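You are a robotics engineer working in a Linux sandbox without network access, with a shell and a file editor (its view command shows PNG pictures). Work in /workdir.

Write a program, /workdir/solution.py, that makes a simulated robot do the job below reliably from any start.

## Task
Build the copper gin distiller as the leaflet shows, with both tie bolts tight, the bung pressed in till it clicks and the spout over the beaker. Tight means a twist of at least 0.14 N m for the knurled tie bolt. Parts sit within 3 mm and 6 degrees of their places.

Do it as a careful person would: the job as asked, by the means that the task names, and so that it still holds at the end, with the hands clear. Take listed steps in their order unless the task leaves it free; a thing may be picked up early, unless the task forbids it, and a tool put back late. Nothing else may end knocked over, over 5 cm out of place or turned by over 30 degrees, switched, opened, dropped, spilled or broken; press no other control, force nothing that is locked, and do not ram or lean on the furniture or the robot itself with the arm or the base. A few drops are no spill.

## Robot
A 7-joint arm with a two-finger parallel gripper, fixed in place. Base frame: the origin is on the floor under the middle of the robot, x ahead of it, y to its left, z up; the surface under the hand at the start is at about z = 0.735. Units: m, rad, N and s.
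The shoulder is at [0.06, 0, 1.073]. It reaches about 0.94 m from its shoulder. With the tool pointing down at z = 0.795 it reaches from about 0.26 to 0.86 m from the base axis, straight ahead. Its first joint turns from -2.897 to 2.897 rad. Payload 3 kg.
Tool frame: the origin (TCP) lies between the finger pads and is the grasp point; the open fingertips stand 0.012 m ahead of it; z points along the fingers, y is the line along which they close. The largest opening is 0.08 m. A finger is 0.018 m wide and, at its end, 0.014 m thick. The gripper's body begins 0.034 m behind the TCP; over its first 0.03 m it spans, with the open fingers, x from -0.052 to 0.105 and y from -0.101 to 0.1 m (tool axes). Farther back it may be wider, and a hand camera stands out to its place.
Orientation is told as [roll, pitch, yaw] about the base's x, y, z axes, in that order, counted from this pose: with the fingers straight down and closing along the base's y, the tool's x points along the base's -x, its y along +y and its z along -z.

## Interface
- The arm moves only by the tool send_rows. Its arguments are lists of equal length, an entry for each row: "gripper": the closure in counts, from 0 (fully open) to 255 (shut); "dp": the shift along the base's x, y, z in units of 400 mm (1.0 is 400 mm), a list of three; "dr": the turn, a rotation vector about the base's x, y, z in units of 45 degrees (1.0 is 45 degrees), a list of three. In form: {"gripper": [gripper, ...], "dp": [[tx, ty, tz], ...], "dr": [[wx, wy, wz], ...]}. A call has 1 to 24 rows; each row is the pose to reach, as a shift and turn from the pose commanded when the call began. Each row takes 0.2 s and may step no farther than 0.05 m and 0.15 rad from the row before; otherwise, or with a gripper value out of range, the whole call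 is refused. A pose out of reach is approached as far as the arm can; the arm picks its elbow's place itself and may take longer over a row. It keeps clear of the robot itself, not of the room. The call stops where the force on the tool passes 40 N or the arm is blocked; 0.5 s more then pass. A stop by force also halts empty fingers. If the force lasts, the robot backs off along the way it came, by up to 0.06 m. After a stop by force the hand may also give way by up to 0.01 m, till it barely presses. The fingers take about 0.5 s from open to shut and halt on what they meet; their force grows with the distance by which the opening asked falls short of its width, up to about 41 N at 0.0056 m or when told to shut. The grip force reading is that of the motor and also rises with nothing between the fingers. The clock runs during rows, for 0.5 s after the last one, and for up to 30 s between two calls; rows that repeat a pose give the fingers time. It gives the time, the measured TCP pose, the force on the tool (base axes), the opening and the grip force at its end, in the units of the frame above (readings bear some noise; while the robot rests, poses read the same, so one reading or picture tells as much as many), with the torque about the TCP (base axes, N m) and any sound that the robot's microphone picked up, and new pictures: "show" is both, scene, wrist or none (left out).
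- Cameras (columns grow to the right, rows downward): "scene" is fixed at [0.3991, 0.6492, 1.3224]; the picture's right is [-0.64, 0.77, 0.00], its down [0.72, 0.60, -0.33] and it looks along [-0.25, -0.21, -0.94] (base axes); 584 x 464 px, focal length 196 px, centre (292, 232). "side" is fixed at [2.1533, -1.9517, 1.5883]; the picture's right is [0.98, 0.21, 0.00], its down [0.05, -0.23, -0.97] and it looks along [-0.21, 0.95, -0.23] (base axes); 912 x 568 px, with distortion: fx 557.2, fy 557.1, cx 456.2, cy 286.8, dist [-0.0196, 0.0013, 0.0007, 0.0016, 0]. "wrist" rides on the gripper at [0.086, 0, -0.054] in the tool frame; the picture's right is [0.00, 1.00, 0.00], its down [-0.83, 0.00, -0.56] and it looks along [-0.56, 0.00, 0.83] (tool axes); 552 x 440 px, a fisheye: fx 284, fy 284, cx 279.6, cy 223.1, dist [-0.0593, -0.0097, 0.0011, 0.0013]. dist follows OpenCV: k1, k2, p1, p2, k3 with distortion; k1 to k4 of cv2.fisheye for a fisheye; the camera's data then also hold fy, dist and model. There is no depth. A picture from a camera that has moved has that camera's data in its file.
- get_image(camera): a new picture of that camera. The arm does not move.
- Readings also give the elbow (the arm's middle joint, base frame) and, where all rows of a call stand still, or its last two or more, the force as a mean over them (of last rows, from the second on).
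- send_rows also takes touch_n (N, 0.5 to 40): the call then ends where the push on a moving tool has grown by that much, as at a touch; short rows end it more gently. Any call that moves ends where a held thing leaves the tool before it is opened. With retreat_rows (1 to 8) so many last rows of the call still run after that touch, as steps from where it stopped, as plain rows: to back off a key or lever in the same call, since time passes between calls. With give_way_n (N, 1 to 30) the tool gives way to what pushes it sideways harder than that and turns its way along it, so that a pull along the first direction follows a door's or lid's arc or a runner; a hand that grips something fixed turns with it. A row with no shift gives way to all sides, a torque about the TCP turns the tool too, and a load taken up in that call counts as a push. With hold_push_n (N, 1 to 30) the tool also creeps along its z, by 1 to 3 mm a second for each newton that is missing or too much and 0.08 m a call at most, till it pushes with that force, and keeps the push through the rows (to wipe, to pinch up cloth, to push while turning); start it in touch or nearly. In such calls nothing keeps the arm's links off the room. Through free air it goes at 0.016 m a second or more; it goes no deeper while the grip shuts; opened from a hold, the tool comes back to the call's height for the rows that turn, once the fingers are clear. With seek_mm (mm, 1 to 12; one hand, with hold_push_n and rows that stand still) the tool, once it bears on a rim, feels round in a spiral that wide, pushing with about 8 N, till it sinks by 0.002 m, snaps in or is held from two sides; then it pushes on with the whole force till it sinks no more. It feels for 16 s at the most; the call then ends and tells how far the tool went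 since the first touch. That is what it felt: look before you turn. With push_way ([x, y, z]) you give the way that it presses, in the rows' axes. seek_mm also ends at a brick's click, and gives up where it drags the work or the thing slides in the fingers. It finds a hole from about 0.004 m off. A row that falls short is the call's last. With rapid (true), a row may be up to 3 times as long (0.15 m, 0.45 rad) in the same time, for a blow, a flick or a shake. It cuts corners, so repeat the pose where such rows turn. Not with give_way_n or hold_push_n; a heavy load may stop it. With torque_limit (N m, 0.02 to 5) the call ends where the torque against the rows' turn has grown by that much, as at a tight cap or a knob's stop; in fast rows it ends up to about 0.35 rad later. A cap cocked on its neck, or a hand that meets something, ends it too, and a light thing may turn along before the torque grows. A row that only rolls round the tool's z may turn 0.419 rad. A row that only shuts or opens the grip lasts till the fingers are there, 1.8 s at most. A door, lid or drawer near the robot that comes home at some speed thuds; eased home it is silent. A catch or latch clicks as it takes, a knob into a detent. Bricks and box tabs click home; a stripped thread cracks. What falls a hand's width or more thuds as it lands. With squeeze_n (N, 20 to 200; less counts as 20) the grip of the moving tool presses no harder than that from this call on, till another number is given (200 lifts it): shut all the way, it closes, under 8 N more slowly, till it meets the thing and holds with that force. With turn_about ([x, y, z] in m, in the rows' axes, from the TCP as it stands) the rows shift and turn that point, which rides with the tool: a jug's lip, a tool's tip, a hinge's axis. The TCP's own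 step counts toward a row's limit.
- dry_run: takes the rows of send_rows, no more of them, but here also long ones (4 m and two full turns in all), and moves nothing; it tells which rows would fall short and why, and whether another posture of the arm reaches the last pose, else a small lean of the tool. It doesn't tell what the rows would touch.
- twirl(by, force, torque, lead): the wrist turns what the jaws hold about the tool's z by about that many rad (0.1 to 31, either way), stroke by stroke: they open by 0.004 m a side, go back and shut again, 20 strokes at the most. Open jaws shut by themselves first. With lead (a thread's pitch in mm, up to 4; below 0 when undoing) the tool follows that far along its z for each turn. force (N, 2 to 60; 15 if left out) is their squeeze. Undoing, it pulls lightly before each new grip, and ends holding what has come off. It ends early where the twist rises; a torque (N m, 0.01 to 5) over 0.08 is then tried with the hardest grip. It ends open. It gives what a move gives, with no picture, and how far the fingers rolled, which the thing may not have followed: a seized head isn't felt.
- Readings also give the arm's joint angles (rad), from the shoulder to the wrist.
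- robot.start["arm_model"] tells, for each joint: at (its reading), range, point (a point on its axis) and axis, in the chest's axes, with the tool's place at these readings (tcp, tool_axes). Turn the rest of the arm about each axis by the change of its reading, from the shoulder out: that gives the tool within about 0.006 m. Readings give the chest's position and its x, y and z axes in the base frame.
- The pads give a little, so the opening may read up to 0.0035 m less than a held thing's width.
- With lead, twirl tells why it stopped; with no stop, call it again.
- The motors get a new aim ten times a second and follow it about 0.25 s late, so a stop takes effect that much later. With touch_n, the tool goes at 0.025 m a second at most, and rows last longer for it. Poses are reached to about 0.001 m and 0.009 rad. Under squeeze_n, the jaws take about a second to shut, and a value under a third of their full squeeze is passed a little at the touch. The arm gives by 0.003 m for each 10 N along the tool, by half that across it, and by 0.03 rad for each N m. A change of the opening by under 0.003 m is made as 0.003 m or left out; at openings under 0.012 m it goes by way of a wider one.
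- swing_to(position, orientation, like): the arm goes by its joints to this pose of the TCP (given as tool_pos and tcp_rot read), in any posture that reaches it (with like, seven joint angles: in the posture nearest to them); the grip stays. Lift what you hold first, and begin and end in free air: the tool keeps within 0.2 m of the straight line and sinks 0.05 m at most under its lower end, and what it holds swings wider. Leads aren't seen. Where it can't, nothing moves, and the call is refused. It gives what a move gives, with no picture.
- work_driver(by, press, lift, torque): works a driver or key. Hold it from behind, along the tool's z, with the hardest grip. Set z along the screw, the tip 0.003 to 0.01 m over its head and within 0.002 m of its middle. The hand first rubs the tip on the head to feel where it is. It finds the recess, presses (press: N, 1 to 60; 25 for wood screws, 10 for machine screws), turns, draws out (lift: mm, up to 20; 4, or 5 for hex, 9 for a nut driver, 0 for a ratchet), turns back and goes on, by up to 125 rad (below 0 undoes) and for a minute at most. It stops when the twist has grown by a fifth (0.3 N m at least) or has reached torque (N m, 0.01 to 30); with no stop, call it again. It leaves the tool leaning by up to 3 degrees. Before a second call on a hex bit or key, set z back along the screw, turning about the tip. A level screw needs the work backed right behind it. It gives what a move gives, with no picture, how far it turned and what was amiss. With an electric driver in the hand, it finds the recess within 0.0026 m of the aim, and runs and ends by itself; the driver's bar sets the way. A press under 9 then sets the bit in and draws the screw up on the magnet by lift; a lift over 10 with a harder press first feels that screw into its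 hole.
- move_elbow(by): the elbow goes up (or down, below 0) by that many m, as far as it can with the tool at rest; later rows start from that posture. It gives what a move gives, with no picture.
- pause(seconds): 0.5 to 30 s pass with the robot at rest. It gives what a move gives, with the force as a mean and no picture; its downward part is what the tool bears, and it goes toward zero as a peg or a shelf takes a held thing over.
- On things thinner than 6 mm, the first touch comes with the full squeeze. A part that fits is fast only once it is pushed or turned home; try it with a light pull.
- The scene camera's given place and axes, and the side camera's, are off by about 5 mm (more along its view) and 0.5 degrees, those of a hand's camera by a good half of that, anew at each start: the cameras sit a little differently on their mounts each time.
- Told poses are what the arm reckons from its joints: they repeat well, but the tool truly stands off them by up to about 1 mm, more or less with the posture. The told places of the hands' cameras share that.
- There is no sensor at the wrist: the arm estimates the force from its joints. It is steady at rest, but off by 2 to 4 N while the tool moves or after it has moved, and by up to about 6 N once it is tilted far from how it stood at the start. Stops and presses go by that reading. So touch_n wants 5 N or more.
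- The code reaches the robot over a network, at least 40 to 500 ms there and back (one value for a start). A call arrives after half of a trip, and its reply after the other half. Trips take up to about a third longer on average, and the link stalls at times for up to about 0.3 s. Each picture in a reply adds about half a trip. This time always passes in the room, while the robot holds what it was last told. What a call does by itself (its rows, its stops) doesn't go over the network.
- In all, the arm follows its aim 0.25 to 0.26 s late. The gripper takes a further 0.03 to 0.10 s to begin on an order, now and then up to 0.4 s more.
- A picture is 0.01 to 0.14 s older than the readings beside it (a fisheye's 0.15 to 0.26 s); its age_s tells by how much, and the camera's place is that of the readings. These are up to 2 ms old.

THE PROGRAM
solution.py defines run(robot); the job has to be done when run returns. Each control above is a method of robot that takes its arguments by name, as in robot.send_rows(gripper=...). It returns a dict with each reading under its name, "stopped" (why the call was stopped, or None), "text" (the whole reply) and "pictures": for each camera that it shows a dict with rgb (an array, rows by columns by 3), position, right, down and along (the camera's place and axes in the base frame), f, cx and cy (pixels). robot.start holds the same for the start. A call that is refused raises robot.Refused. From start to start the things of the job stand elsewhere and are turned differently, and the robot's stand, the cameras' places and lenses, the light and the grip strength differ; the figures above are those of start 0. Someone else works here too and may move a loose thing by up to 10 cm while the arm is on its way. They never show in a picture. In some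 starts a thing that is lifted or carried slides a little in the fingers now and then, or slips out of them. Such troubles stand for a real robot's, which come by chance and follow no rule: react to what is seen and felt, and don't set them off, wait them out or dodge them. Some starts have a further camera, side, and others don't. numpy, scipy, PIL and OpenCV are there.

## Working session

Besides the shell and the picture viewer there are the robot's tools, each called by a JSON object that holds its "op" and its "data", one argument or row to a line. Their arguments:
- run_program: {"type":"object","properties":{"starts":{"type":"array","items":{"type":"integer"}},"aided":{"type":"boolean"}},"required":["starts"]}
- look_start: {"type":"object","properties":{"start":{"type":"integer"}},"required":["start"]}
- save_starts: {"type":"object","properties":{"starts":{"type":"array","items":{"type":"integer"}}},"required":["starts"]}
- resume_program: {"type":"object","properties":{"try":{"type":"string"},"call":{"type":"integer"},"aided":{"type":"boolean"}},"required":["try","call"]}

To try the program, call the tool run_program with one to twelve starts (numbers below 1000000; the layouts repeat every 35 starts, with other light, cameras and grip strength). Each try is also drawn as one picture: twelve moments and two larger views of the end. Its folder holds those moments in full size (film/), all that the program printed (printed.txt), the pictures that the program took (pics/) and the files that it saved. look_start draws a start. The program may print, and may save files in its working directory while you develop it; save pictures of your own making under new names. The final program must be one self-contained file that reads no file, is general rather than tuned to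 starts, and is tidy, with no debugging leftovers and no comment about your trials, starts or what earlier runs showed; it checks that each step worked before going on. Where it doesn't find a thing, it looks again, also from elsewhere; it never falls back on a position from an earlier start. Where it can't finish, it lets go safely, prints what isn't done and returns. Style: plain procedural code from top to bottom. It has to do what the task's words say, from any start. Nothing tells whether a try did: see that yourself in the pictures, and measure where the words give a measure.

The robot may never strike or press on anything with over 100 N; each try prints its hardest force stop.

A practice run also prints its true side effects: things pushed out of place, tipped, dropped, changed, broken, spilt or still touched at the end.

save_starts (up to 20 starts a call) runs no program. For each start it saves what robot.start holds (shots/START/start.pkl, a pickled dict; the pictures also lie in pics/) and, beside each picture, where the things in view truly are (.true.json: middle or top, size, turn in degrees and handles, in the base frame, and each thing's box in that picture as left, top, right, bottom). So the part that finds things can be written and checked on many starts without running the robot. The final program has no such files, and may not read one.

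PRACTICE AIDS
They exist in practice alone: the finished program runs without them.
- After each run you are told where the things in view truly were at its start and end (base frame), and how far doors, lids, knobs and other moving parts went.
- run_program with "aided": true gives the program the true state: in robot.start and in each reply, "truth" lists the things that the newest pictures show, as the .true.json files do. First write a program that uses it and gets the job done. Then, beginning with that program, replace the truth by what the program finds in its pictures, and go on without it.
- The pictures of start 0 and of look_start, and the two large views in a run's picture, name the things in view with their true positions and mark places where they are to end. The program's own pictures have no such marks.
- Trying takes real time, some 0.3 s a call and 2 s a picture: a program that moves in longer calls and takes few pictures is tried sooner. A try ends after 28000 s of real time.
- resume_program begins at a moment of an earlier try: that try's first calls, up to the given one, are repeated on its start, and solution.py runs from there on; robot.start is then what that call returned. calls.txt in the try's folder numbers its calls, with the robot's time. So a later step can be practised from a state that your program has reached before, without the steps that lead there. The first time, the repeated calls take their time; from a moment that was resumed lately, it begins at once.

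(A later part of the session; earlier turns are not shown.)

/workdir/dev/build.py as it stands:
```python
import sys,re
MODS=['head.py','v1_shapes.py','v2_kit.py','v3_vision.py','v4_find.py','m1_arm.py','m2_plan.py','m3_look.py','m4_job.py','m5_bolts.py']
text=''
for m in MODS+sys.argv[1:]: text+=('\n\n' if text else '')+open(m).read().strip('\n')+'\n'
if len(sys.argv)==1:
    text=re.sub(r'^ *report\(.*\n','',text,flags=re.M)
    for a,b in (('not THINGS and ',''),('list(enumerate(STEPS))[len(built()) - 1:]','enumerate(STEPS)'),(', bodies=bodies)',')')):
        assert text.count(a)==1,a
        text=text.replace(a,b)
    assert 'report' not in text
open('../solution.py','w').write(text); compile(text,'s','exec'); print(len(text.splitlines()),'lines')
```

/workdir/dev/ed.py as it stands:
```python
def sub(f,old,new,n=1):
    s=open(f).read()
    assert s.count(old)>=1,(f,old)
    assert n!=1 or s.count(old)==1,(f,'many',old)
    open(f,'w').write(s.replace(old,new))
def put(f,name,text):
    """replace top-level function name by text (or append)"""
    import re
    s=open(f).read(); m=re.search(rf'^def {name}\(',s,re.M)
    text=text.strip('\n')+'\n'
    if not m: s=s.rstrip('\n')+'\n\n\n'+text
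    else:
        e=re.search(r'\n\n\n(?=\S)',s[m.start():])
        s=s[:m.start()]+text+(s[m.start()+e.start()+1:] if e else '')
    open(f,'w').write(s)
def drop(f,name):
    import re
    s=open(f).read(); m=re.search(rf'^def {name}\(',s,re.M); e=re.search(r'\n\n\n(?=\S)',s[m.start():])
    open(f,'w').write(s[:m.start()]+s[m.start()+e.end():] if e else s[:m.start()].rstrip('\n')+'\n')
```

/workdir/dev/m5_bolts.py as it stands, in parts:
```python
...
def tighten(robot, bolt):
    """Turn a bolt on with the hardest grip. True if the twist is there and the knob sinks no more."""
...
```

View /workdir/dev/m1.png

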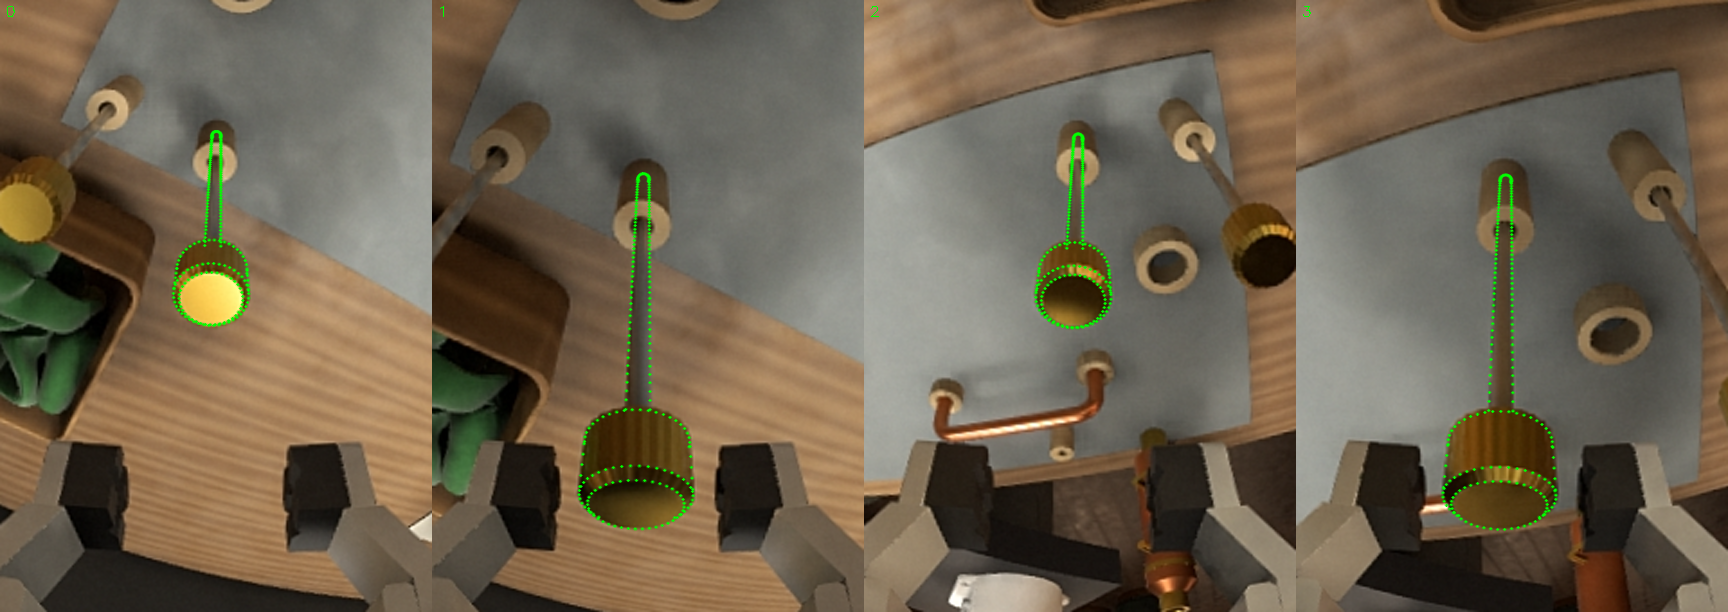

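```bash
cd /workdir/dev; ls; cmp ../solution.py old/final_032.py && echo same; wc -l ../solution.py; cat m5_bolts.py
```

```text
a.txt
b.txt
build.py
cal.pkl
cal_0.pkl
cal_1.pkl
cal_10.pkl
cal_11.pkl
cal_2.pkl
cal_3.pkl
cal_4.pkl
cal_5.pkl
cal_6.pkl
cal_7.pkl
cal_8.pkl
cal_9.pkl
cam.py
cand_0.pkl
cand_1.pkl
cand_10.pkl
cand_11.pkl
cand_2.pkl
cand_3.pkl
cand_4.pkl
cand_5.pkl
cand_6.pkl
cand_7.pkl
cand_8.pkl
cand_9.pkl
col.pkl
data.py
dbg.py
devtools.py
e1.py
ed.py
env.py
ex1.py
ex2.py
ex3.py
ex4.py
fake.py
fin.py
fix4.pkl
fl.py
h87.pkl
h93.pkl
head.py
kn2.py
knurl.py
l0.png
l1.png
l2.png
lay.py
lf.py
lg.sh
lib0.py
lib1.py
lq.sh
lz.sh
m1.png
m1_arm.py
m2.png
m2_plan.py
m3.png
m3_look.py
m4_job.py
m5_bolts.py
m_base.py
m_cal.py
m_col.py
m_parts.py
m_rods.py
meas.py
mkres.py
mont.py
old
refine.py
res.py
s54.pkl
s65.pkl
s65.py
s87.pkl
s93.pkl
sc.py
sim.py
t_base.py
t_bolt.py
t_cal.py
t_chain.py
t_fall.py
t_g87.py
t_g93.py
t_grip.py
t_hold.py
t_mem.py
t_pipe.py
t_pipe2.py
t_push.py
t_reg.py
t_s87.py
t_search.py
t_seat.py
t_slide.py
t_stock.py
t_survey.py
t_trav.py
tmp.py
tmp2.py
tr.py
v1_shapes.py
v2_kit.py
v3_vision.py
v4_find.py
x1.py
x2.py
x3.py
x4.py
x5.py
x6.py
x7.py
x8.py
same
1802 ../solution.py

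# ---------------------------------------------------------------- the tie bolts

STROKE, PITCH, TIGHT, TOO_TIGHT = 1.4, 1.0, 0.16, 0.4
LEAD = PITCH / 1000 / (2 * np.pi)


def astride(bolt, roll, rise=0.0):
    """The tool with its fingers round a bolt's knob, rolled from where both are equally far from the dome."""
    return shifted(grip_on(0.159, 0, bolt['yaw'] - roll), carry(bolt['T'], [0, 0, 0.16]) + (rise - 0.16) * UP)


def find_knob(robot, bolt, rise):
    """Measure a knob from both ends of a stroke. Gives how high it stands over the head's ear, or None."""
    head, views = [thing for thing in built() if thing['kind'] == 'head'][0], []
    for roll in (STROKE / 2, -STROKE / 2):
        move(robot, astride(bolt, roll, rise), 0.01, 2)
        views.append(snap(robot))
    score, bolt['T'] = refit('knob', bolt['T'], views, np.diag([0.001, 0.001, 0.0015, 0, 0, 0]))
    report('knob', score, bolt)
    return (bolt['T'] - head['T'])[2, 3] + 0.142 if score > 0.3 else None


def reach_knob(robot, bolt):
    """Bring the open fingers over a knob. Gives how high it stands over the head's ear, or None."""
    options = []
    for bolt['yaw'] in heading(built()[0]['T']) + np.array([0.5, -0.5]) * np.pi:
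        q, awkward = postures([astride(bolt, 0)])
        options.append((awkward[0] + abs(q[0, 6] - ARM['limits'][6].mean()), bolt['yaw']))
    bolt['yaw'] = min(options)[1]
    set_jaws(robot, 0.035)
    return find_knob(robot, bolt, 0.025) if travel(robot, astride(bolt, 0, 0.04)) else None


def screw(robot, bolt, force, torques):
    """Turn a bolt by a stroke for each of the torques, short enough to keep the fingers off the dome. Gives the knob's
    new height over the ear, or None, and whether the twist reached a torque."""
    felt = False
    for torque in torques:
        move(robot, astride(bolt, -STROKE / 2), 0.01, 2)
        reply = note(robot.twirl(by=STROKE, force=force, torque=torque, lead=PITCH))
        bolt['T'] = shifted(bolt['T'], -LEAD * reply['fingers rolled'] * UP)
        felt = felt or 'torque asked' in (reply['stopped'] or '')
    return find_knob(robot, bolt, 0), felt


def run_down(robot, bolt):
    """Turn a bolt till its knob is just over the ear, with a harder grip if it lags. False if it doesn't get near."""
    height = reach_knob(robot, bolt) and find_knob(robot, bolt, 0)
    for force in (15, 15, 15, 15, 30, 60, 60):
        if height and height > 0.0019:
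            height, _ = screw(robot, bolt, force, [TOO_TIGHT] * min(11, round((height - 0.0015) / (STROKE * LEAD))))
    move(robot, shifted(STATE['tool'], 0.04 * UP), 0.01)
    report('run down', height, bolt)
    return height is not None and height < 0.004


def tighten(robot, bolt):
    """Turn a bolt on with the hardest grip. True if the twist is there and the knob sinks no more."""
    before, after, felt = reach_knob(robot, bolt) and find_knob(robot, bolt, 0), None, False
    if before is not None:
        after, felt = screw(robot, bolt, 60, [TOO_TIGHT] * 3 + [TIGHT] * 2)
    move(robot, shifted(STATE['tool'], 0.04 * UP), 0.01)
    report('tighten', before, after, felt, bolt)
    return felt and after is not None and before - after < 0.0004


def fasten(robot):
    """Run both bolts down before either bears on the head, which it would tip; then tighten them by turns."""
    bolts = [thing for thing in built() if thing['kind'] == 'bolt']
    if not all(run_down(robot, bolt) or run_down(robot, bolt) for bolt in bolts[::-1]):
        return False
    for bolt in bolts:
        tighten(robot, bolt)
    for _ in range(4):
        bolts = [bolt for bolt in bolts if not tighten(robot, bolt)]
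    return not bolts


def run(robot):
    learn_arm(robot.start)
    note(robot.start)
    STATE['grip'] = 0
    if not THINGS and not survey(robot):
        print('Not done: the still was not found, so nothing is built.')
        return
    for number, step in list(enumerate(STEPS))[len(built()) - 1:]:
        if step[0] == 'condenser' and not fasten(robot):
            print('Not done: the tie bolts are not both tight; the condenser and the pipe are not fitted.')
            break
        if not do_step(robot, *step):
            print('Not done:', ', '.join(later[0] for later in STEPS[number:]) + '.')
            break
    else:
        print('The still is built.')
    move(robot, shifted(STATE['tool'], 0.06 * UP), 0.02)
```

```bash
cd /workdir/dev; cat m2_plan.py
```

```text
# ---------------------------------------------------------------- keeping clear

HAND = np.array([[(-0.025, -0.104, -0.17), (0.025, 0.104, -0.034)], [(-0.033, -0.07, -0.17), (0.033, 0.07, -0.05)],
                 [(-0.052, -0.025, -0.1), (0.106, 0.025, -0.036)], [(-0.047, -0.047, -0.29), (0.047, 0.047, -0.09)]])
FINGER = np.array([[(-0.01, 0, -0.012), (0.01, 0.0145, 0.012)], [(-0.0105, 0, -0.024), (0.0105, 0.022, -0.008)],
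                   [(-0.0105, 0, -0.036), (0.0105, 0.028, -0.02)]])
MARGIN = 0.025


def thin(points, cell):
    points = points[np.argsort(-points[:, 2])]
    return points[np.unique(np.floor(points / cell).astype(int) @ [1, 2000, 4000000], return_index=True)[1]]


def cloud(things):
    return np.vstack([carry(thing['T'], SHAPES[thing['kind']]['hull']) for thing in things])


def others(*left_out):
    return [thing for thing in THINGS if not any(thing is other for other in left_out)]


def box_distance(boxes, tools, points):
    """For each tool pose, the distance from boxes in its axes (and their mirror images) to the nearest point."""
    out = np.ones(len(tools))
    for some in np.array_split(np.arange(len(tools)), len(tools) * len(points) // 200000 + 1):
        local = (tools[some, :3, :3].transpose(0, 2, 1) @ (points.T - tools[some, :3, 3:])).astype(np.float32)
        local[:, 1] = np.abs(local[:, 1])
        for low, high in boxes[..., None].astype(np.float32):
            beyond = np.maximum(np.maximum(low - local, local - high), 0)
            out[some] = np.minimum(out[some], np.sqrt((beyond * beyond).sum(1).min(1, initial=1)))
    return out


def corners(boxes):
    points = np.vstack([lattice(*box.T) for box in boxes])
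    return np.vstack([points, points * [1, -1, 1]])


def hand_room(tools, opening, points):
    """For tool poses: how far the fingers stay from the points and from the ground, and the hand from both."""
    fingers, centre = FINGER + [0, opening / 2, 0], tools[:, :3, 3].mean(0)
    far = np.linalg.norm(points - centre, axis=1) - np.linalg.norm(tools[:, :3, 3] - centre, axis=1).max()
    return (box_distance(fingers, tools, thin(points[far < 0.09], 0.003)), height_over_ground(tools, corners(fingers)),
            np.minimum(box_distance(HAND, tools, thin(points[far < 0.31], 0.007)), height_over_ground(tools, corners(HAND))))


def arm_room(q, tree):
    """For rows of joint angles: how far the forearm, which bulges to one side, stays from things and from the ground."""
    _, joints, axes = arm_frames(q)
    forearm = np.linspace(joints[:, 3], joints[:, 5], 7, axis=1)
    balls = np.concatenate([forearm, forearm[:, 3:] + 0.06 * axes[:, 5:6]], 1)
    return np.minimum(tree.query(balls)[0], balls[..., 2] - STATE['mat'][2, 3]).min(1) - 0.07


def room_at(q, held=None, cruising=True):
    """For rows of joint angles, the least room that arm, hand and a held thing have. Cruising, they also keep
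    over the height of tall parts whose place isn't known."""
    points, tools = thin(cloud(others(held) + STATE['guessed']), 0.007), arm_frames(q)[0]
    tree = cKDTree(points)
    fingers, tips, hand = hand_room(tools, STATE['gap'], points)
    floor = 0.175 * bool(cruising and {'bolt', 'condenser'} & set(missing()))
    room = [arm_room(q, tree), fingers, tips - floor, hand]
    if held:
        load = thin(carry(held['hold'], SHAPES[held['kind']]['hull']), 0.008)
        places = (tools[:, :3, :3] @ load.T + tools[:, :3, 3:]).transpose(0, 2, 1)
        room += [height_over_ground(tools, load) - floor, tree.query(places, distance_upper_bound=0.05)[0].min(1)]
    return np.min(room, 0)


def perches(T, held, leeway=0):
    """Ways up from T into free air, one for each height, that swerve in or out as far as the arm and things nearby
    need: each as its poses and the joint angles at its top. So many of the first steps may be beyond the usual postures."""
    cells = np.array([(level, side) for level in range(14) for side in range(-8, 9) if abs(side) <= level])
    goals = shifted(T, cells @ [0.03 * UP, 0.018 * unit((T[:3, 3] - ARM['points'][0]) * [1, 1, 0])])
    q, cost = postures(goals)
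    reached = np.isfinite(cost)
    cost[~reached & (cells[:, 0] <= leeway)] = 30
    room = room_at(q, held, False)
    cost = 0.3 * cost + 5 * ramp(room, 0.015, 0) ** 2 + np.where((room > 0.005) | (cells[:, 1] == 0), 0, np.inf)
    ways, best = {0: (0, [0])}, [[0]]
    for level in range(1, 14):
        ways = {side: min((total + cost[k] + 0.12 * abs(side - below), way + [k])
                          for below, (total, way) in ways.items() if abs(side - below) <= 1)
                for k, (height, side) in enumerate(cells) if height == level}
        best += [way for total, way in [min(ways.values())] if np.isfinite(total) and reached[way[-1]]]
    tops = [way[-1] for way in best]
    return [(goals[way], q[way[-1]]) for way, room in zip(best, room_at(q[tops], held)) if room > MARGIN]


def cruise(robot, path, q, held):
    """Follow poses through free air. Where the arm's own choice of posture ends at a joint's limit, or strays far from
    the planned angles q, it goes on to those by its joints. False if it did not get there."""
    stopped = follow(robot, path)['stopped']
    if stopped == 'out of reach' or not stopped and np.abs(STATE['q'] - q).max() > 0.4:
        if room_at(np.linspace(STATE['q'], q, 12), held, False).min() > 0.015 and swing(robot, path[-1], q):
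            return True
    return not stopped


def travel(robot, goal, held=None):
    """Bring the tool to the goal, as low over the things in between as is safe. False if it did not get there."""
    ups = perches(STATE['tool'], held) or perches(STATE['tool'], held, 4)
    routes = [(up, down, q1) for (up, _), (down, q1) in product(ups, perches(goal, held))]
    tops = np.array([(up[-1, 2, 3], down[-1, 2, 3]) for up, down, _ in routes]).reshape(-1, 2)
    for k in np.argsort(tops.max(1) + 0.4 * tops.sum(1)):
        up, down, q1 = routes[k]
        q = np.linspace(postures(up[-1:], STATE['q'])[0][0], q1, 400)
        tools = arm_frames(q)[0]
        strides = np.maximum(np.linalg.norm(np.diff(tools[:, :3, 3], axis=0), axis=1) / 0.038,
                             np.linalg.norm(np.diff(tools[:, :3, :3], axis=0), axis=(1, 2)) / 0.17)
        rows = np.r_[np.flatnonzero(np.diff(np.cumsum(strides).astype(int))), -1]
        if all(room_at(some, held).min() > MARGIN for some in (q[rows[::-3]], np.linspace(q[0], q1, 2 * len(rows) + 1))):
            break
    else:
        return False
    legs = [(up[1:], q[0])] + [(tools[some], q[some[-1]]) for some in np.array_split(rows, (len(rows) + 13) // 14)]
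    legs.append((np.vstack([down[::-1], [goal, goal]]), postures(goal[None], q1)[0][0]))
    return all(cruise(robot, path, planned, held) for path, planned in legs if len(path))


# ---------------------------------------------------------------- choosing a grip

# Where a part can be gripped: its width there, the height of the fingertips on it, and how far off its axis (mm).
GRIPS = dict(beaker=[(42, 34), (42, 43), (42, 12)], thermometer=[(30, 23), (30, 26)], bung=[(22.8, 13.5), (22.8, 9)],
             plate=[(10.5, 15), (58, 0)], cap=[(22, 2.5), (22, 5), (22, -2)], glass=[(55, 10), (55, 18), (55, 2)],
             chamber=[(58, 20), (58, 28), (58, 8)], basket=[(44, 20), (44, 6)], head=[(20.6, 32.5), (58, 0)],
             bolt=[(22, 157.5), (22, 152)], condenser=[(20.6, 161), (38, 132), (38, 85)],
             pipe=[(11.8, 42), (11.8, 17, -62.5), (11.8, 17, 62.5)])
UNSTEADY = ('thermometer', 'bolt', 'condenser', 'pipe')
SPARE, STANDOFF, LEANS, CROSSWISE = 0.011, 0.07, np.radians(np.arange(-75, 56, 5)), np.radians(-75)


def backed(tools, distance):
    return shifted(tools, -distance * tools[..., :3, 2])


def grip_on(tips, lean, yaw):
    """The tool in a part's axes: astride its axis, leaning, with the fingertips' lowest corner at the given height."""
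    R = leaning(yaw, lean)
    lowest = (lattice([-0.01, 0.01], [0], [-0.009, 0.012]) @ R[2]).min()
    pad = R @ [-0.004 * np.clip(2 * R[2, 0], -1, 1), 0, 0.006]
    return pose([-pad[0], -pad[1], tips - lowest], R)


def strain(tools, clear_of, openings, points):
    """What speaks against tool poses: little room there or on the way in, an awkward arm, and a like grip that has failed."""
    cost = np.where(height_over_ground(tools, corners(HAND)) > 0.004, 0, np.inf)
    clear_of = np.broadcast_to(clear_of, (len(tools), 3))
    for opening in np.unique(openings):
        for share in (0, 0.3, 0.65):
            live = np.flatnonzero(np.isfinite(cost) & (openings == opening))
            if len(live):
                fingers, tips, hand = hand_room(shifted(tools[live], share * clear_of[live]), opening, points)
                tight = 4 * ramp(fingers, 0.009, 0) ** 2 + 4 * ramp(hand, 0.022, 0) ** 2 + 2 * ramp(tips, 0.002, 0) ** 2
                cost[live] = np.maximum(cost[live], np.where((fingers > 0.0005) & (tips > 0.0005) & (hand > 0.004), tight, np.inf))
    for share in (0, 1):
        live = np.flatnonzero(np.isfinite(cost))
        if len(live):
            q, awkward = postures(shifted(tools[live], share * clear_of[live]))
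            cost[live] += 0.5 * awkward + np.where(arm_room(q, cKDTree(thin(points, 0.01))) > 0.01, 0, np.inf)
    for T in STATE['failed']:
        cost += 6 * ramp(np.linalg.norm((tools - T) * [1, 1, 1, 25], axis=(1, 2)), 1, 0.3)
    return cost


def clear_of_itself(kind, grips, widths, spare):
    """Which grips, with the fingers open by so much more on each side, leave the part itself untouched."""
    own = thin(SHAPES[kind]['hull'], 0.003)
    clear = box_distance(HAND, grips, own) > 0.006
    for width in np.unique(widths):
        clear[widths == width] &= box_distance(FINGER + [0, width / 2 + spare, 0], grips[widths == width], own) > 0
    return clear


def ways_to_take(thing, points, sides):
    """Grips on a thing, a row for each place and lean with a column for each side: the tool's poses in the thing's axes,
    the widths, and what speaks against each. The camera should see the condenser's spout and a fallen bolt's tip;
    a fallen condenser would swing in the fingers, and has to be stood up first."""
    kind, T = thing['kind'], thing['T']
    level = np.arctan2(T[2, 1], T[2, 0]) if kind in ROUND else 0
    yaws, grips, widths, cost = level + np.arange(sides) * 2 * np.pi / sides, [], [], []
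    for rank, (width, tips, *aside) in enumerate(GRIPS[kind]):
        for lean, shallow in lattice(np.radians(np.arange(-170, 181, 10 if sides < 30 else 5)), [0, 0.004][:1 + int(T[2, 2] < 0.8)]):
            row = shifted(backed(pose(rotation=turn_z(yaws)) @ grip_on(tips / 1000, lean, 0), shallow), [sum(aside) / 1000, 0, 0])
            dislike = 1.5 * np.arccos(np.clip(-(T @ row)[:, 2, 2], -1, 1)) ** 2 + 0.12 * rank + 150 * shallow
            dislike += 0.3 * lean ** 2 + 2 * (abs(width - GRIPS[kind][0][0]) > 1 or len(aside))
            dislike += 1.5 * ramp(row[:, 1, 0], 0.4, 0.9) * (kind == 'condenser')
            dislike += min(7, 900 * (lean - CROSSWISE) ** 2) * (kind == 'bolt' and T[2, 2] < 0.8)
            if kind == 'pipe':
                dislike[np.arange(sides) % (sides // 2) != sides // 4 * len(aside)] = np.inf
            grips, widths, cost = grips + [row], widths + [[width / 1000] * sides], cost + [dislike]
    grips, widths, cost = np.array(grips), np.array(widths), np.array(cost)
    cost[((T @ grips)[..., 2, 2] > -0.3) | (kind == 'condenser' and T[2, 2] < 0.8)] = np.inf
    cost += 40 * np.linalg.norm((middle(kind, T) - (T @ grips)[..., :3, 3])[..., :2], axis=-1) * (T[2, 2] < 0.8)
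    live = np.isfinite(cost)
    cost[live] += np.where(clear_of_itself(kind, grips[live], widths[live], 0.0022), 0, np.inf)
    live = np.isfinite(cost)
    picks = T @ grips[live]
    cost[live] += strain(picks, -STANDOFF * picks[:, :3, 2], widths[live] + SPARE, points)
    return grips, widths, cost


def choose_grip(thing, seat):
    """The best grip with which a thing can be taken and seated, as (cost, tool in the thing's axes, width)."""
    kind, points = thing['kind'], cloud(others(thing))
    for sides in (24, 72):
        grips, widths, taking = ways_to_take(thing, points, sides)
        live, giving = np.isfinite(taking).any(1), np.full(taking.shape, np.inf)
        places = (seat @ grips[live]).reshape(-1, 4, 4)
        giving[live] = strain(places, 0.05 * UP, widths[live].ravel() + 0.008, points).reshape(-1, sides)
        turns = range(0, sides, 1 if kind in ROUND else sides if kind == 'condenser' else sides // 2)
        cost = taking + np.min([np.roll(giving, k, 1) for k in turns], 0)
        if cost.min() < 7:
            break
    best = np.unravel_index(cost.argmin(), cost.shape)
    return cost[best], grips[best], widths[best]


def nips(thing):
    """Lines through a thing, as it lies, that are about level and meet its skin squarely at both ends: rows of their
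    middles, headings, slopes and lengths."""
    skin, T = SHAPES[thing['kind']]['skin'], thing['T']
    skin = skin[np.abs(skin[:, 3:6] @ T[2, :3]) < 0.56]
    places, normals = carry(T, skin[:, :3]), skin[:, 3:6] @ T[:3, :3].T
    i, j = np.nonzero(normals @ normals.T < -0.95)
    spans, ways = places[i] - places[j], unit(normals[i] - normals[j])
    ways = unit(ways * np.where(np.abs(ways[:, 2:]) < 0.35, [1, 1, 0], 1))
    widths = (spans * ways).sum(1)
    found = np.c_[(places[i] + places[j]) / 2, np.arctan2(ways[:, 1], ways[:, 0]), np.arcsin(ways[:, 2]), np.round(widths * 500) / 500]
    found = found[(widths > 0.004) & (widths < 0.062) & (np.linalg.norm(spans - ways * widths[:, None], axis=1) < 0.0035)]
    return found[np.unique(np.round(found / [0.006, 0.006, 0.006, 0.25, 0.5, 0.01]), axis=0, return_index=True)[1]]


def releases(kind, holds):
    """For a part's poses in the tool (rows) and the hand's leans (columns): how far it would drop when let go as low as the
    hand can get, and what speaks against its tilt. It should end upright, or else on its side, but not upside down again."""
    ups, hull = leaning(0, LEANS)[:, 2], spread(SHAPES[kind]['hull'][::-1], 100)
    part = (ups @ holds[:, :3, :3] @ hull.T).min(-1) + holds[:, :3, 3] @ ups.T
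    fall = np.maximum(0, part - np.minimum((ups @ corners(HAND).T).min(1) - 0.008, (ups @ corners(FINGER).T).min(1) - 0.003))
    tilt = angle_between(holds[:, None, :3, 2], ups)
    ill = np.where((tilt > 0.15) & (kind in UNSTEADY) | (kind == 'bolt'), 2.5 + np.abs(tilt - 1.4), tilt)
    return fall, 3 * ill + 15 * np.maximum(0, tilt - (1.2 if kind in ('plate', 'head') else 1.65)) + LEANS ** 2


def choose_pinch(thing, *ignored):
    """The best grip with which a thing can at least be moved, and turned toward upright: as from choose_grip."""
    kind, T, lines = thing['kind'], thing['T'], nips(thing)
    if kind == 'bolt' and T[2, 2] > -0.8:
        lines = lines[carry(inverse(T), lines[:, :3])[:, 2] > 0.11]
    if not len(lines):
        return np.inf, None, 0
    ways = lattice(np.radians([-55, -45, -35, -20, 0, 15, 25, 35]), [0, -0.006, 0.006], [0.002, 0.006, 0.01])
    lines = spread(lines, 250) if len(lines) > 250 else lines
    (*places, yaws, slopes, widths), (leans, asides, depths) = np.repeat(lines, len(ways), 0).T, np.tile(ways, (len(lines), 1)).T
    R = turn_z(yaws - np.pi / 2) @ turn(np.outer(slopes, [1, 0, 0])) @ leaning(0, leans)
    tools = pose(np.transpose(places), R) @ pose(np.c_[asides, 0 * asides, -depths])
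    grips = inverse(T) @ tools
    cost = 40 * np.linalg.norm((middle(kind, T) - tools[:, :3, 3])[:, :2], axis=1) + leans ** 2 + 8 * slopes ** 2
    cost += np.where(clear_of_itself(kind, grips, widths, 0.0045), 3e4 * asides ** 2 + 2e4 * depths ** 2, np.inf)
    live = np.isfinite(cost)
    falls, ills = releases(kind, inverse(grips[live]))
    cost[live] += (100 * falls + ills).min(1)
    cost[live] += strain(tools[live], -STANDOFF * tools[live, :3, 2], widths[live] + SPARE, cloud(others(thing, *ignored)))
    return cost.min(), grips[cost.argmin()], widths[cost.argmin()]


def choose_nudge(thing):
    """A stroke of the shut fingertips that pushes a thing toward free room on the mat, within easy reach, as the tool's
    poses at its start and at its end; None if there is none."""
    own, points, centre = cloud([thing]), cloud(others(thing)), middle(thing['kind'], thing['T'])
    which, gaps, angles, yaws, leans = lattice(range(20), [16, 24], range(0, 360, 22), range(0, 360, 45), [-50, -40, -20, 0]).T
    ways, R = turn_z(np.radians(angles))[:, :, 0], leaning(np.radians(angles + yaws), np.radians(leans))
    touched = spread(thin(own, 0.01), 20)[which]
    starts = pose(touched - gaps[:, None] / 1000 * ways - 0.012 * R[:, :, 2], R)
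    path = shifted(starts, np.multiply.outer([0, 0.035, 0.07], ways))
    path[..., 2, 3] += 0.002 - np.min([height_over_ground(tools, corners(FINGER)) for tools in path], 0)
    ends = spread(own, 30) + 0.06 * ways[:, None]
    cost = 8 * ramp(cKDTree(points).query(ends)[0], 0.13, 0).mean(1) + 20 * np.abs(np.linalg.norm(ends.mean(1)[:, :2], axis=1) - 0.56)
    ends = carry(inverse(STATE['mat']), ends)[..., :2]
    cost += 100 * np.linalg.norm(ends - np.clip(ends, MAT[::2], MAT[1::2]), axis=2).mean(1)
    cost += 30 * np.abs(np.cross(ways, touched - centre)[:, 2]) + np.radians(leans) ** 2
    tips = path[0, :, 2, 3] + (R[:, 2] @ corners(FINGER).T).min(1)
    cost[(box_distance(FINGER, path[0], thin(own, 0.003)) < 0.003) | (touched[:, 2] < tips)] = np.inf
    for tools, obstacles in zip(path, (np.vstack([points, own]), points, points)):
        live = np.isfinite(cost)
        cost[live] += 0.3 * strain(tools[live], -STANDOFF * tools[live, :3, 2], 0, obstacles)
    return path[::2, cost.argmin()] if np.isfinite(cost.min()) else None


def choose_release(thing):
    """The tool's pose for putting the held part on another, free place of the mat, turned as well as the hand can, and so
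    that it won't roll off; None if there is none. To stand the pipe up, the hand only gets low enough beside the mat."""
    kind, points = thing['kind'], cloud(others(thing))
    spots = carry(STATE['mat'], lattice(np.arange(-0.3, 0.41, 0.035), np.arange(-0.16, -0.05, 0.035), [0]))
    tree = cKDTree(points[:, :2])
    room = np.minimum(tree.query(spots[:, :2])[0], size_of(kind) + 0.09)
    far, away = np.abs(np.linalg.norm(spots[:, :2], axis=1) - 0.56), np.linalg.norm((spots - middle(kind, thing['T']))[:, :2], axis=1)
    spots = spots[np.argsort(0.03 * away + 0.1 * (away < 0.08) + 0.15 * far - room)[:16:2]]
    if kind == 'pipe':
        brinks = carry(STATE['mat'], np.vstack([lattice([MAT[0] + 0.03, MAT[1] - 0.03], [-0.16, -0.08, 0], [0]),
                                                lattice(np.arange(-0.3, 0.41, 0.1), [MAT[2] + 0.03, MAT[3] - 0.03], [0])]))
        spots = np.vstack([spots, brinks[np.abs(np.linalg.norm(brinks[:, :2], axis=1) - 0.58) < 0.18]])
    which, yaws, leans = lattice(range(len(spots)), range(0, 360, 30), range(len(LEANS))).T
    rotations = leaning(heading(STATE['mat']) + np.radians(yaws), LEANS[leans]) @ thing['hold'][:3, :3]
    parts = resting(kind, spots[which] + 0.001 * UP, rotations)
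    tools, hull = parts @ inverse(thing['hold']), spread(SHAPES[kind]['hull'], 60)
    falls = np.maximum(0.009 - height_over_ground(tools, corners(HAND)), 0.004 - height_over_ground(tools, corners(FINGER))).clip(0)
    tools = shifted(tools, falls[:, None] * UP)
    room = tree.query((parts[:, :2, :3] @ hull.T + parts[:, :2, 3:]).transpose(0, 2, 1))[0].min(1)
    cost = releases(kind, thing['hold'][None])[1][0, leans] + falls * (450 if kind == 'pipe' else 100)
    cost += np.cos(np.radians(yaws)) ** 2 * (kind != 'pipe') + 0.1 * np.minimum(which, 8) + 12 * ramp(room, 0.04, 0) ** 2
    cost += strain(tools, -0.05 * tools[:, :3, 2], thing['width'] + 0.008, points)
    return tools[cost.argmin()] if np.isfinite(cost.min()) else None
```

```bash
cd /workdir/dev; python - <<'E'
from ed import *
sub('m5_bolts.py', "    for bolt in bolts:\n        tighten(robot, bolt)\n", "    for bolt in bolts * 2:\n        tighten(robot, bolt)\n")
E
python build.py; diff ../solution.py old/final_032.py; timeout 500 python -u sim.py 027_start27 27 0 1 2>&1 | tail -8
```

```text
1802 lines
1779c1779
<     for bolt in bolts * 2:
---
>     for bolt in bolts:
The still is built.
ended 165 s 172 MB
```

{"op": "run_program", "data": {
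  "starts": [55,36,37,39,44,128]
}}

```text
start 55: the program ran to its end; ended at 2451 s after 926 calls; force stops 0; side effects: none; picture: runs/033_start55/film.png
truly, at the start (base frame, m): bubble plate middle [0.264, 0.596, 0.763], turned -45.0 degrees; bubble cap middle [0.127, 0.552, 0.752], turned -69.0 degrees; sight glass middle [-0.023, 0.518, 0.758], turned -162.0 degrees; bubble plate middle [0.131, 0.401, 0.756], turned -165.0 degrees; bubble cap middle [0.173, 0.619, 0.752], turned 152.0 degrees; sight glass middle [0.056, 0.681, 0.758], turned -78.0 degrees; bubble plate middle [0.248, 0.309, 0.756], turned -4.0 degrees; bubble cap middle [0.08, 0.525, 0.752], turned -45.0 degrees; sight glass middle [0.023, 0.582, 0.758], turned -45.0 degrees; botanical chamber middle [0.533, 0.327, 0.764], turned -45.0 degrees; botanical basket middle [0.46, 0.258, 0.757], turned 153.0 degrees; distiller head middle [0.575, 0.242, 0.766], turned -45.0 degrees; condenser middle [0.66, 0.118, 0.831], turned 119.0 degrees; swan neck pipe middle [0.469, 0.165, 0.773], turned -45.0 degrees; dial thermometer middle [0.452, 0.02, 0.762], turned -17.0 degrees; receiving beaker middle [0.338, 0.144, 0.771], turned 41.0 degrees
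truly, at the end (base frame, m): bubble plate middle [0.341, 0.471, 0.84], turned -63.0 degrees; bubble cap middle [0.341, 0.471, 0.882], turned -63.0 degrees; sight glass middle [0.341, 0.472, 0.917], turned 153.0 degrees; bubble plate middle [0.341, 0.472, 0.906], turned 168.0 degrees; bubble cap middle [0.341, 0.471, 0.849], turned 148.0 degrees; sight glass middle [0.341, 0.472, 0.884], turned -118.0 degrees; bubble plate middle [0.341, 0.471, 0.873], turned -25.0 degrees; bubble cap middle [0.341, 0.472, 0.915], turned -60.0 degrees; sight glass middle [0.341, 0.471, 0.851], turned -94.0 degrees; botanical chamber middle [0.341, 0.471, 0.947], turned 6.0 degrees; botanical basket middle [0.34, 0.471, 0.947], turned 143.0 degrees; distiller head middle [0.341, 0.47, 0.985], turned -45.0 degrees; condenser middle [0.422, 0.374, 0.92], turned -44.0 degrees; swan neck pipe middle [0.386, 0.426, 1.022], turned -45.0 degrees; dial thermometer middle [0.294, 0.479, 0.84], turned 95.0 degrees; receiving beaker middle [0.394, 0.346, 0.785], turned -135.0 degrees
Looking for the bolt again.
Looking for the condenser again.
The still is built.

start 36: the program ran to its end; ended at 2205 s after 906 calls; force stops 0; side effects: none; picture: runs/033_start36/film.png
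truly, at the start (base frame, m): bubble plate middle [0.551, 0.532, 0.747], turned -125.0 degrees; bubble cap middle [0.161, 0.636, 0.752], turned -15.0 degrees; sight glass middle [0.151, 0.79, 0.758], turned 115.0 degrees; bubble plate middle [0.236, 0.568, 0.763], turned -45.0 degrees; bubble cap middle [0.159, 0.531, 0.752], turned 93.0 degrees; sight glass middle [0.122, 0.681, 0.758], turned -45.0 degrees; bubble plate middle [0.369, 0.293, 0.756], turned 64.0 degrees; bubble cap middle [0.115, 0.561, 0.752], turned -45.0 degrees; sight glass middle [0.059, 0.617, 0.758], turned -45.0 degrees; botanical chamber middle [0.568, 0.363, 0.764], turned -45.0 degrees; botanical basket middle [0.292, 0.405, 0.757], turned -133.0 degrees; distiller head middle [0.59, 0.23, 0.766], turned -145.0 degrees; condenser middle [0.669, 0.124, 0.831], turned -85.0 degrees; swan neck pipe middle [0.504, 0.2, 0.773], turned -45.0 degrees; dial thermometer middle [0.784, 0.148, 0.753], turned 105.0 degrees; receiving beaker middle [0.325, 0.232, 0.771], turned 43.0 degrees
truly, at the end (base frame, m): bubble plate middle [0.378, 0.505, 0.873], turned -112.0 degrees; bubble cap middle [0.378, 0.505, 0.882], turned -55.0 degrees; sight glass middle [0.378, 0.505, 0.917], turned 25.0 degrees; bubble plate middle [0.377, 0.505, 0.84], turned -20.0 degrees; bubble cap middle [0.377, 0.505, 0.849], turned 93.0 degrees; sight glass middle [0.377, 0.505, 0.851], turned -160.0 degrees; bubble plate middle [0.378, 0.505, 0.906], turned 109.0 degrees; bubble cap middle [0.379, 0.506, 0.915], turned -50.0 degrees; sight glass middle [0.378, 0.505, 0.884], turned -105.0 degrees; botanical chamber middle [0.378, 0.504, 0.947], turned -11.0 degrees; botanical basket middle [0.377, 0.506, 0.947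], turned -152.0 degrees; distiller head middle [0.378, 0.504, 0.985], turned -45.0 degrees; condenser middle [0.457, 0.407, 0.92], turned -44.0 degrees; swan neck pipe middle [0.421, 0.46, 1.022], turned -45.0 degrees; dial thermometer middle [0.33, 0.514, 0.84], turned 110.0 degrees; receiving beaker middle [0.429, 0.379, 0.785], turned -141.0 degrees
The still is built.

start 37: the program ran to its end; ended at 2624 s after 929 calls; force stops 0; side effects: none; picture: runs/033_start37/film.png
truly, at the start (base frame, m): bubble plate middle [0.232, 0.564, 0.757], turned -54.0 degrees; bubble cap middle [0.115, 0.571, 0.752], turned 14.0 degrees; sight glass middle [0.034, 0.731, 0.755], turned 117.0 degrees; bubble plate middle [-0.024, 0.475, 0.753], turned -75.0 degrees; bubble cap middle [0.141, 0.617, 0.752], turned 47.0 degrees; sight glass middle [0.113, 0.679, 0.758], turned 10.0 degrees; bubble plate middle [0.155, 0.444, 0.76], turned -45.0 degrees; bubble cap middle [0.08, 0.525, 0.752], turned -45.0 degrees; sight glass middle [0.023, 0.582, 0.758], turned -45.0 degrees; botanical chamber middle [0.499, 0.28, 0.764], turned 68.0 degrees; botanical basket middle [0.281, 0.267, 0.757], turned -90.0 degrees; distiller head middle [0.575, 0.242, 0.766], turned -45.0 degrees; condenser middle [0.576, 0.054, 0.831], turned 148.0 degrees; swan neck pipe middle [0.469, 0.165, 0.773], turned -45.0 degrees; dial thermometer middle [0.387, 0.101, 0.762], turned -36.0 degrees; receiving beaker middle [0.3, 0.17, 0.771], turned 168.0 degrees
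truly, at the end (base frame, m): bubble plate middle [0.342, 0.471, 0.84], turned -79.0 degrees; sight glass middle [0.341, 0.472, 0.917], turned 44.0 degrees; bubble plate middle [0.341, 0.471, 0.906], turned -86.0 degrees; sight glass middle [0.341, 0.471, 0.851], turned -25.0 degrees; bubble plate middle [0.341, 0.472, 0.873], turned -110.0 degrees; sight glass middle [0.341, 0.472, 0.884], turned -109.0 degrees; botanical chamber middle [0.341, 0.471, 0.947], turned 122.0 degrees; botanical basket middle [0.339, 0.473, 0.947], turned -29.0 degrees; distiller head middle [0.341, 0.471, 0.985], turned -45.0 degrees; condenser middle [0.422, 0.375, 0.92], turned -44.0 degrees; swan neck pipe middle [0.386, 0.427, 1.022], turned -45.0 degrees; dial thermometer middle [0.294, 0.48, 0.84], turned 9.0 degrees; receiving beaker middle [0.393, 0.347, 0.785], turned -12.0 degrees; knurled tie bolt middle [0.309, 0.439, 0.907], turned 153.0 degrees; knurled tie bolt middle [0.374, 0.504, 0.907], turned -156.0 degrees; filler bung middle [0.332, 0.518, 0.836], turned 61.0 degrees
The still is built.

start 39: the program ran to its end; ended at 2413 s after 894 calls; force stops 0; side effects: none; picture: runs/033_start39/film.png
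truly, at the start (base frame, m): bubble plate middle [0.539, 0.333, 0.76], turned 22.0 degrees; bubble cap middle [0.344, 0.377, 0.752], turned 160.0 degrees; sight glass middle [0.458, 0.587, 0.756], turned -33.0 degrees; bubble plate middle [0.418, 0.335, 0.763], turned -90.0 degrees; bubble cap middle [0.449, 0.415, 0.752], turned -111.0 degrees; sight glass middle [0.418, 0.495, 0.758], turned -90.0 degrees; bubble plate middle [0.254, 0.33, 0.756], turned 14.0 degrees; bubble cap middle [0.328, 0.415, 0.752], turned -90.0 degrees; sight glass middle [0.328, 0.495, 0.758], turned -90.0 degrees; botanical chamber middle [0.508, -0.045, 0.764], turned -90.0 degrees; botanical basket middle [0.242, -0.022, 0.757], turned 115.0 degrees; distiller head middle [0.478, -0.135, 0.766], turned -90.0 degrees; condenser middle [0.409, -0.32, 0.822], turned 69.0 degrees; swan neck pipe middle [0.348, -0.115, 0.773], turned -90.0 degrees; dial thermometer middle [0.333, -0.222, 0.762], turned -20.0 degrees; receiving beaker middle [0.281, 0.068, 0.771], turned -158.0 degrees
truly, at the end (base frame, m): bubble plate middle [0.475, 0.191, 0.873], turned -14.0 degrees; sight glass middle [0.475, 0.19, 0.917], turned -102.0 degrees; bubble plate middle [0.474, 0.191, 0.84], turned -132.0 degrees; sight glass middle [0.474, 0.191, 0.851], turned -45.0 degrees; bubble plate middle [0.475, 0.19, 0.906], turned -56.0 degrees; sight glass middle [0.475, 0.19, 0.884], turned -110.0 degrees; botanical chamber middle [0.474, 0.19, 0.947], turned -75.0 degrees; distiller head middle [0.474, 0.19, 0.985], turned -90.0 degrees; condenser middle [0.462, 0.065, 0.92], turned -91.0 degrees; swan neck pipe middle [0.474, 0.128, 1.022], turned -90.0 degrees; dial thermometer middle [0.447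, 0.23, 0.84], turned 70.0 degrees; receiving beaker middle [0.42, 0.065, 0.785], turned 37.0 degrees; knurled tie bolt middle [0.427, 0.191, 0.906], turned -2.0 degrees; knurled tie bolt middle [0.519, 0.19, 0.906], turned -158.0 degrees; filler bung middle [0.5, 0.23, 0.836], turned 23.0 degrees; distiller boiler middle [0.473, 0.143, 0.8], turned -90.0 degrees
The still is built.

start 44: the program ran to its end; ended at 2214 s after 920 calls; force stops 0; side effects: none; picture: runs/033_start44/film.png
truly, at the start (base frame, m): bubble plate middle [0.597, 0.336, 0.758], turned 105.0 degrees; bubble cap middle [0.464, 0.577, 0.752], turned -63.0 degrees; sight glass middle [0.539, 0.576, 0.758], turned -165.0 degrees; bubble plate middle [0.473, 0.324, 0.763], turned 115.0 degrees; bubble cap middle [0.551, 0.425, 0.752], turned 89.0 degrees; sight glass middle [0.493, 0.453, 0.758], turned 5.0 degrees; bubble plate middle [0.28, 0.422, 0.756], turned -70.0 degrees; bubble cap middle [0.378, 0.415, 0.752], turned -90.0 degrees; sight glass middle [0.378, 0.495, 0.758], turned -90.0 degrees; botanical chamber middle [0.558, -0.045, 0.764], turned -90.0 degrees; botanical basket middle [0.393, 0.171, 0.757], turned -176.0 degrees; distiller head middle [0.56, -0.138, 0.766], turned 71.0 degrees; condenser middle [0.339, -0.193, 0.831], turned 11.0 degrees; swan neck pipe middle [0.398, -0.115, 0.773], turned -90.0 degrees; dial thermometer middle [0.44, -0.322, 0.753], turned -59.0 degrees; receiving beaker middle [0.35, 0.019, 0.771], turned 11.0 degrees
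truly, at the end (base frame, m): bubble plate middle [0.521, 0.193, 0.873], turned 118.0 degrees; bubble cap middle [0.521, 0.194, 0.915], turned -52.0 degrees; sight glass middle [0.522, 0.193, 0.917], turned 100.0 degrees; bubble plate middle [0.522, 0.192, 0.84], turned 135.0 degrees; bubble cap middle [0.521, 0.193, 0.849], turned 45.0 degrees; sight glass middle [0.521, 0.193, 0.851], turned -70.0 degrees; bubble plate middle [0.521, 0.193, 0.906], turned -104.0 degrees; bubble cap middle [0.52, 0.194, 0.882], turned -140.0 degrees; sight glass middle [0.521, 0.193, 0.884], turned -160.0 degrees; botanical chamber middle [0.522, 0.193, 0.947], turned -35.0 degrees; botanical basket middle [0.521, 0.195, 0.947], turned -171.0 degrees; distiller head middle [0.522, 0.192, 0.985], turned 90.0 degrees; condenser middle [0.511, 0.067, 0.92], turned -90.0 degrees; swan neck pipe middle [0.523, 0.129, 1.022], turned -89.0 degrees; dial thermometer middle [0.495, 0.232, 0.84], turned 8.0 degrees; receiving beaker middle [0.472, 0.067, 0.785], turned -169.0 degrees
Looking for the bung again.
The still is built.

start 128: the program ran to its end; ended at 2352 s after 991 calls; force stops 0; side effects: none; picture: runs/033_start128/film.png
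truly, at the start (base frame, m): bubble plate middle [0.724, 0.121, 0.747], turned -7.0 degrees; bubble cap middle [0.374, 0.401, 0.752], turned -80.0 degrees; sight glass middle [0.533, 0.545, 0.758], turned -100.0 degrees; bubble plate middle [0.358, 0.138, 0.756], turned -26.0 degrees; bubble cap middle [0.359, 0.549, 0.752], turned 135.0 degrees; sight glass middle [0.617, 0.47, 0.758], turned 72.0 degrees; bubble plate middle [0.34, 0.304, 0.756], turned 63.0 degrees; bubble cap middle [0.428, 0.465, 0.752], turned -90.0 degrees; sight glass middle [0.428, 0.545, 0.758], turned -90.0 degrees; botanical chamber middle [0.608, 0.005, 0.764], turned -90.0 degrees; botanical basket middle [0.518, 0.01, 0.757], turned -90.0 degrees; distiller head middle [0.371, -0.183, 0.766], turned -141.0 degrees; condenser middle [0.51, -0.312, 0.822], turned -55.0 degrees; swan neck pipe middle [0.448, -0.065, 0.773], turned -90.0 degrees; dial thermometer middle [0.471, -0.224, 0.762], turned -121.0 degrees; receiving beaker middle [0.449, 0.075, 0.771], turned -167.0 degrees
truly, at the end (base frame, m): bubble plate middle [0.573, 0.241, 0.84], turned 37.0 degrees; sight glass middle [0.573, 0.241, 0.884], turned -170.0 degrees; bubble plate middle [0.572, 0.242, 0.906], turned -32.0 degrees; bubble plate middle [0.573, 0.241, 0.873], turned 46.0 degrees; sight glass middle [0.572, 0.242, 0.917], turned -90.0 degrees; botanical chamber middle [0.572, 0.241, 0.947], turned -35.0 degrees; distiller head middle [0.573, 0.241, 0.985], turned -90.0 degrees; condenser middle [0.562, 0.114, 0.92], turned -86.0 degrees; swan neck pipe middle [0.573, 0.178, 1.022], turned -90.0 degrees; dial thermometer middle [0.546, 0.281, 0.84], turned -12.0 degrees; receiving beaker middle [0.522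, 0.116, 0.785], turned -1.0 degrees; knurled tie bolt middle [0.527, 0.241, 0.907], turned 171.0 degrees; knurled tie bolt middle [0.619, 0.241, 0.907], turned 158.0 degrees; filler bung middle [0.6, 0.281, 0.836], turned 92.0 degrees; distiller boiler middle [0.573, 0.194, 0.8], turned -90.0 degrees; distiller board middle [0.493, 0.19, 0.764], turned -90.0 degrees
The plate slipped out of the fingers.
Looking for the plate again.
Looking for the bolt again.
Looking for the pipe again.
The still is built.
```

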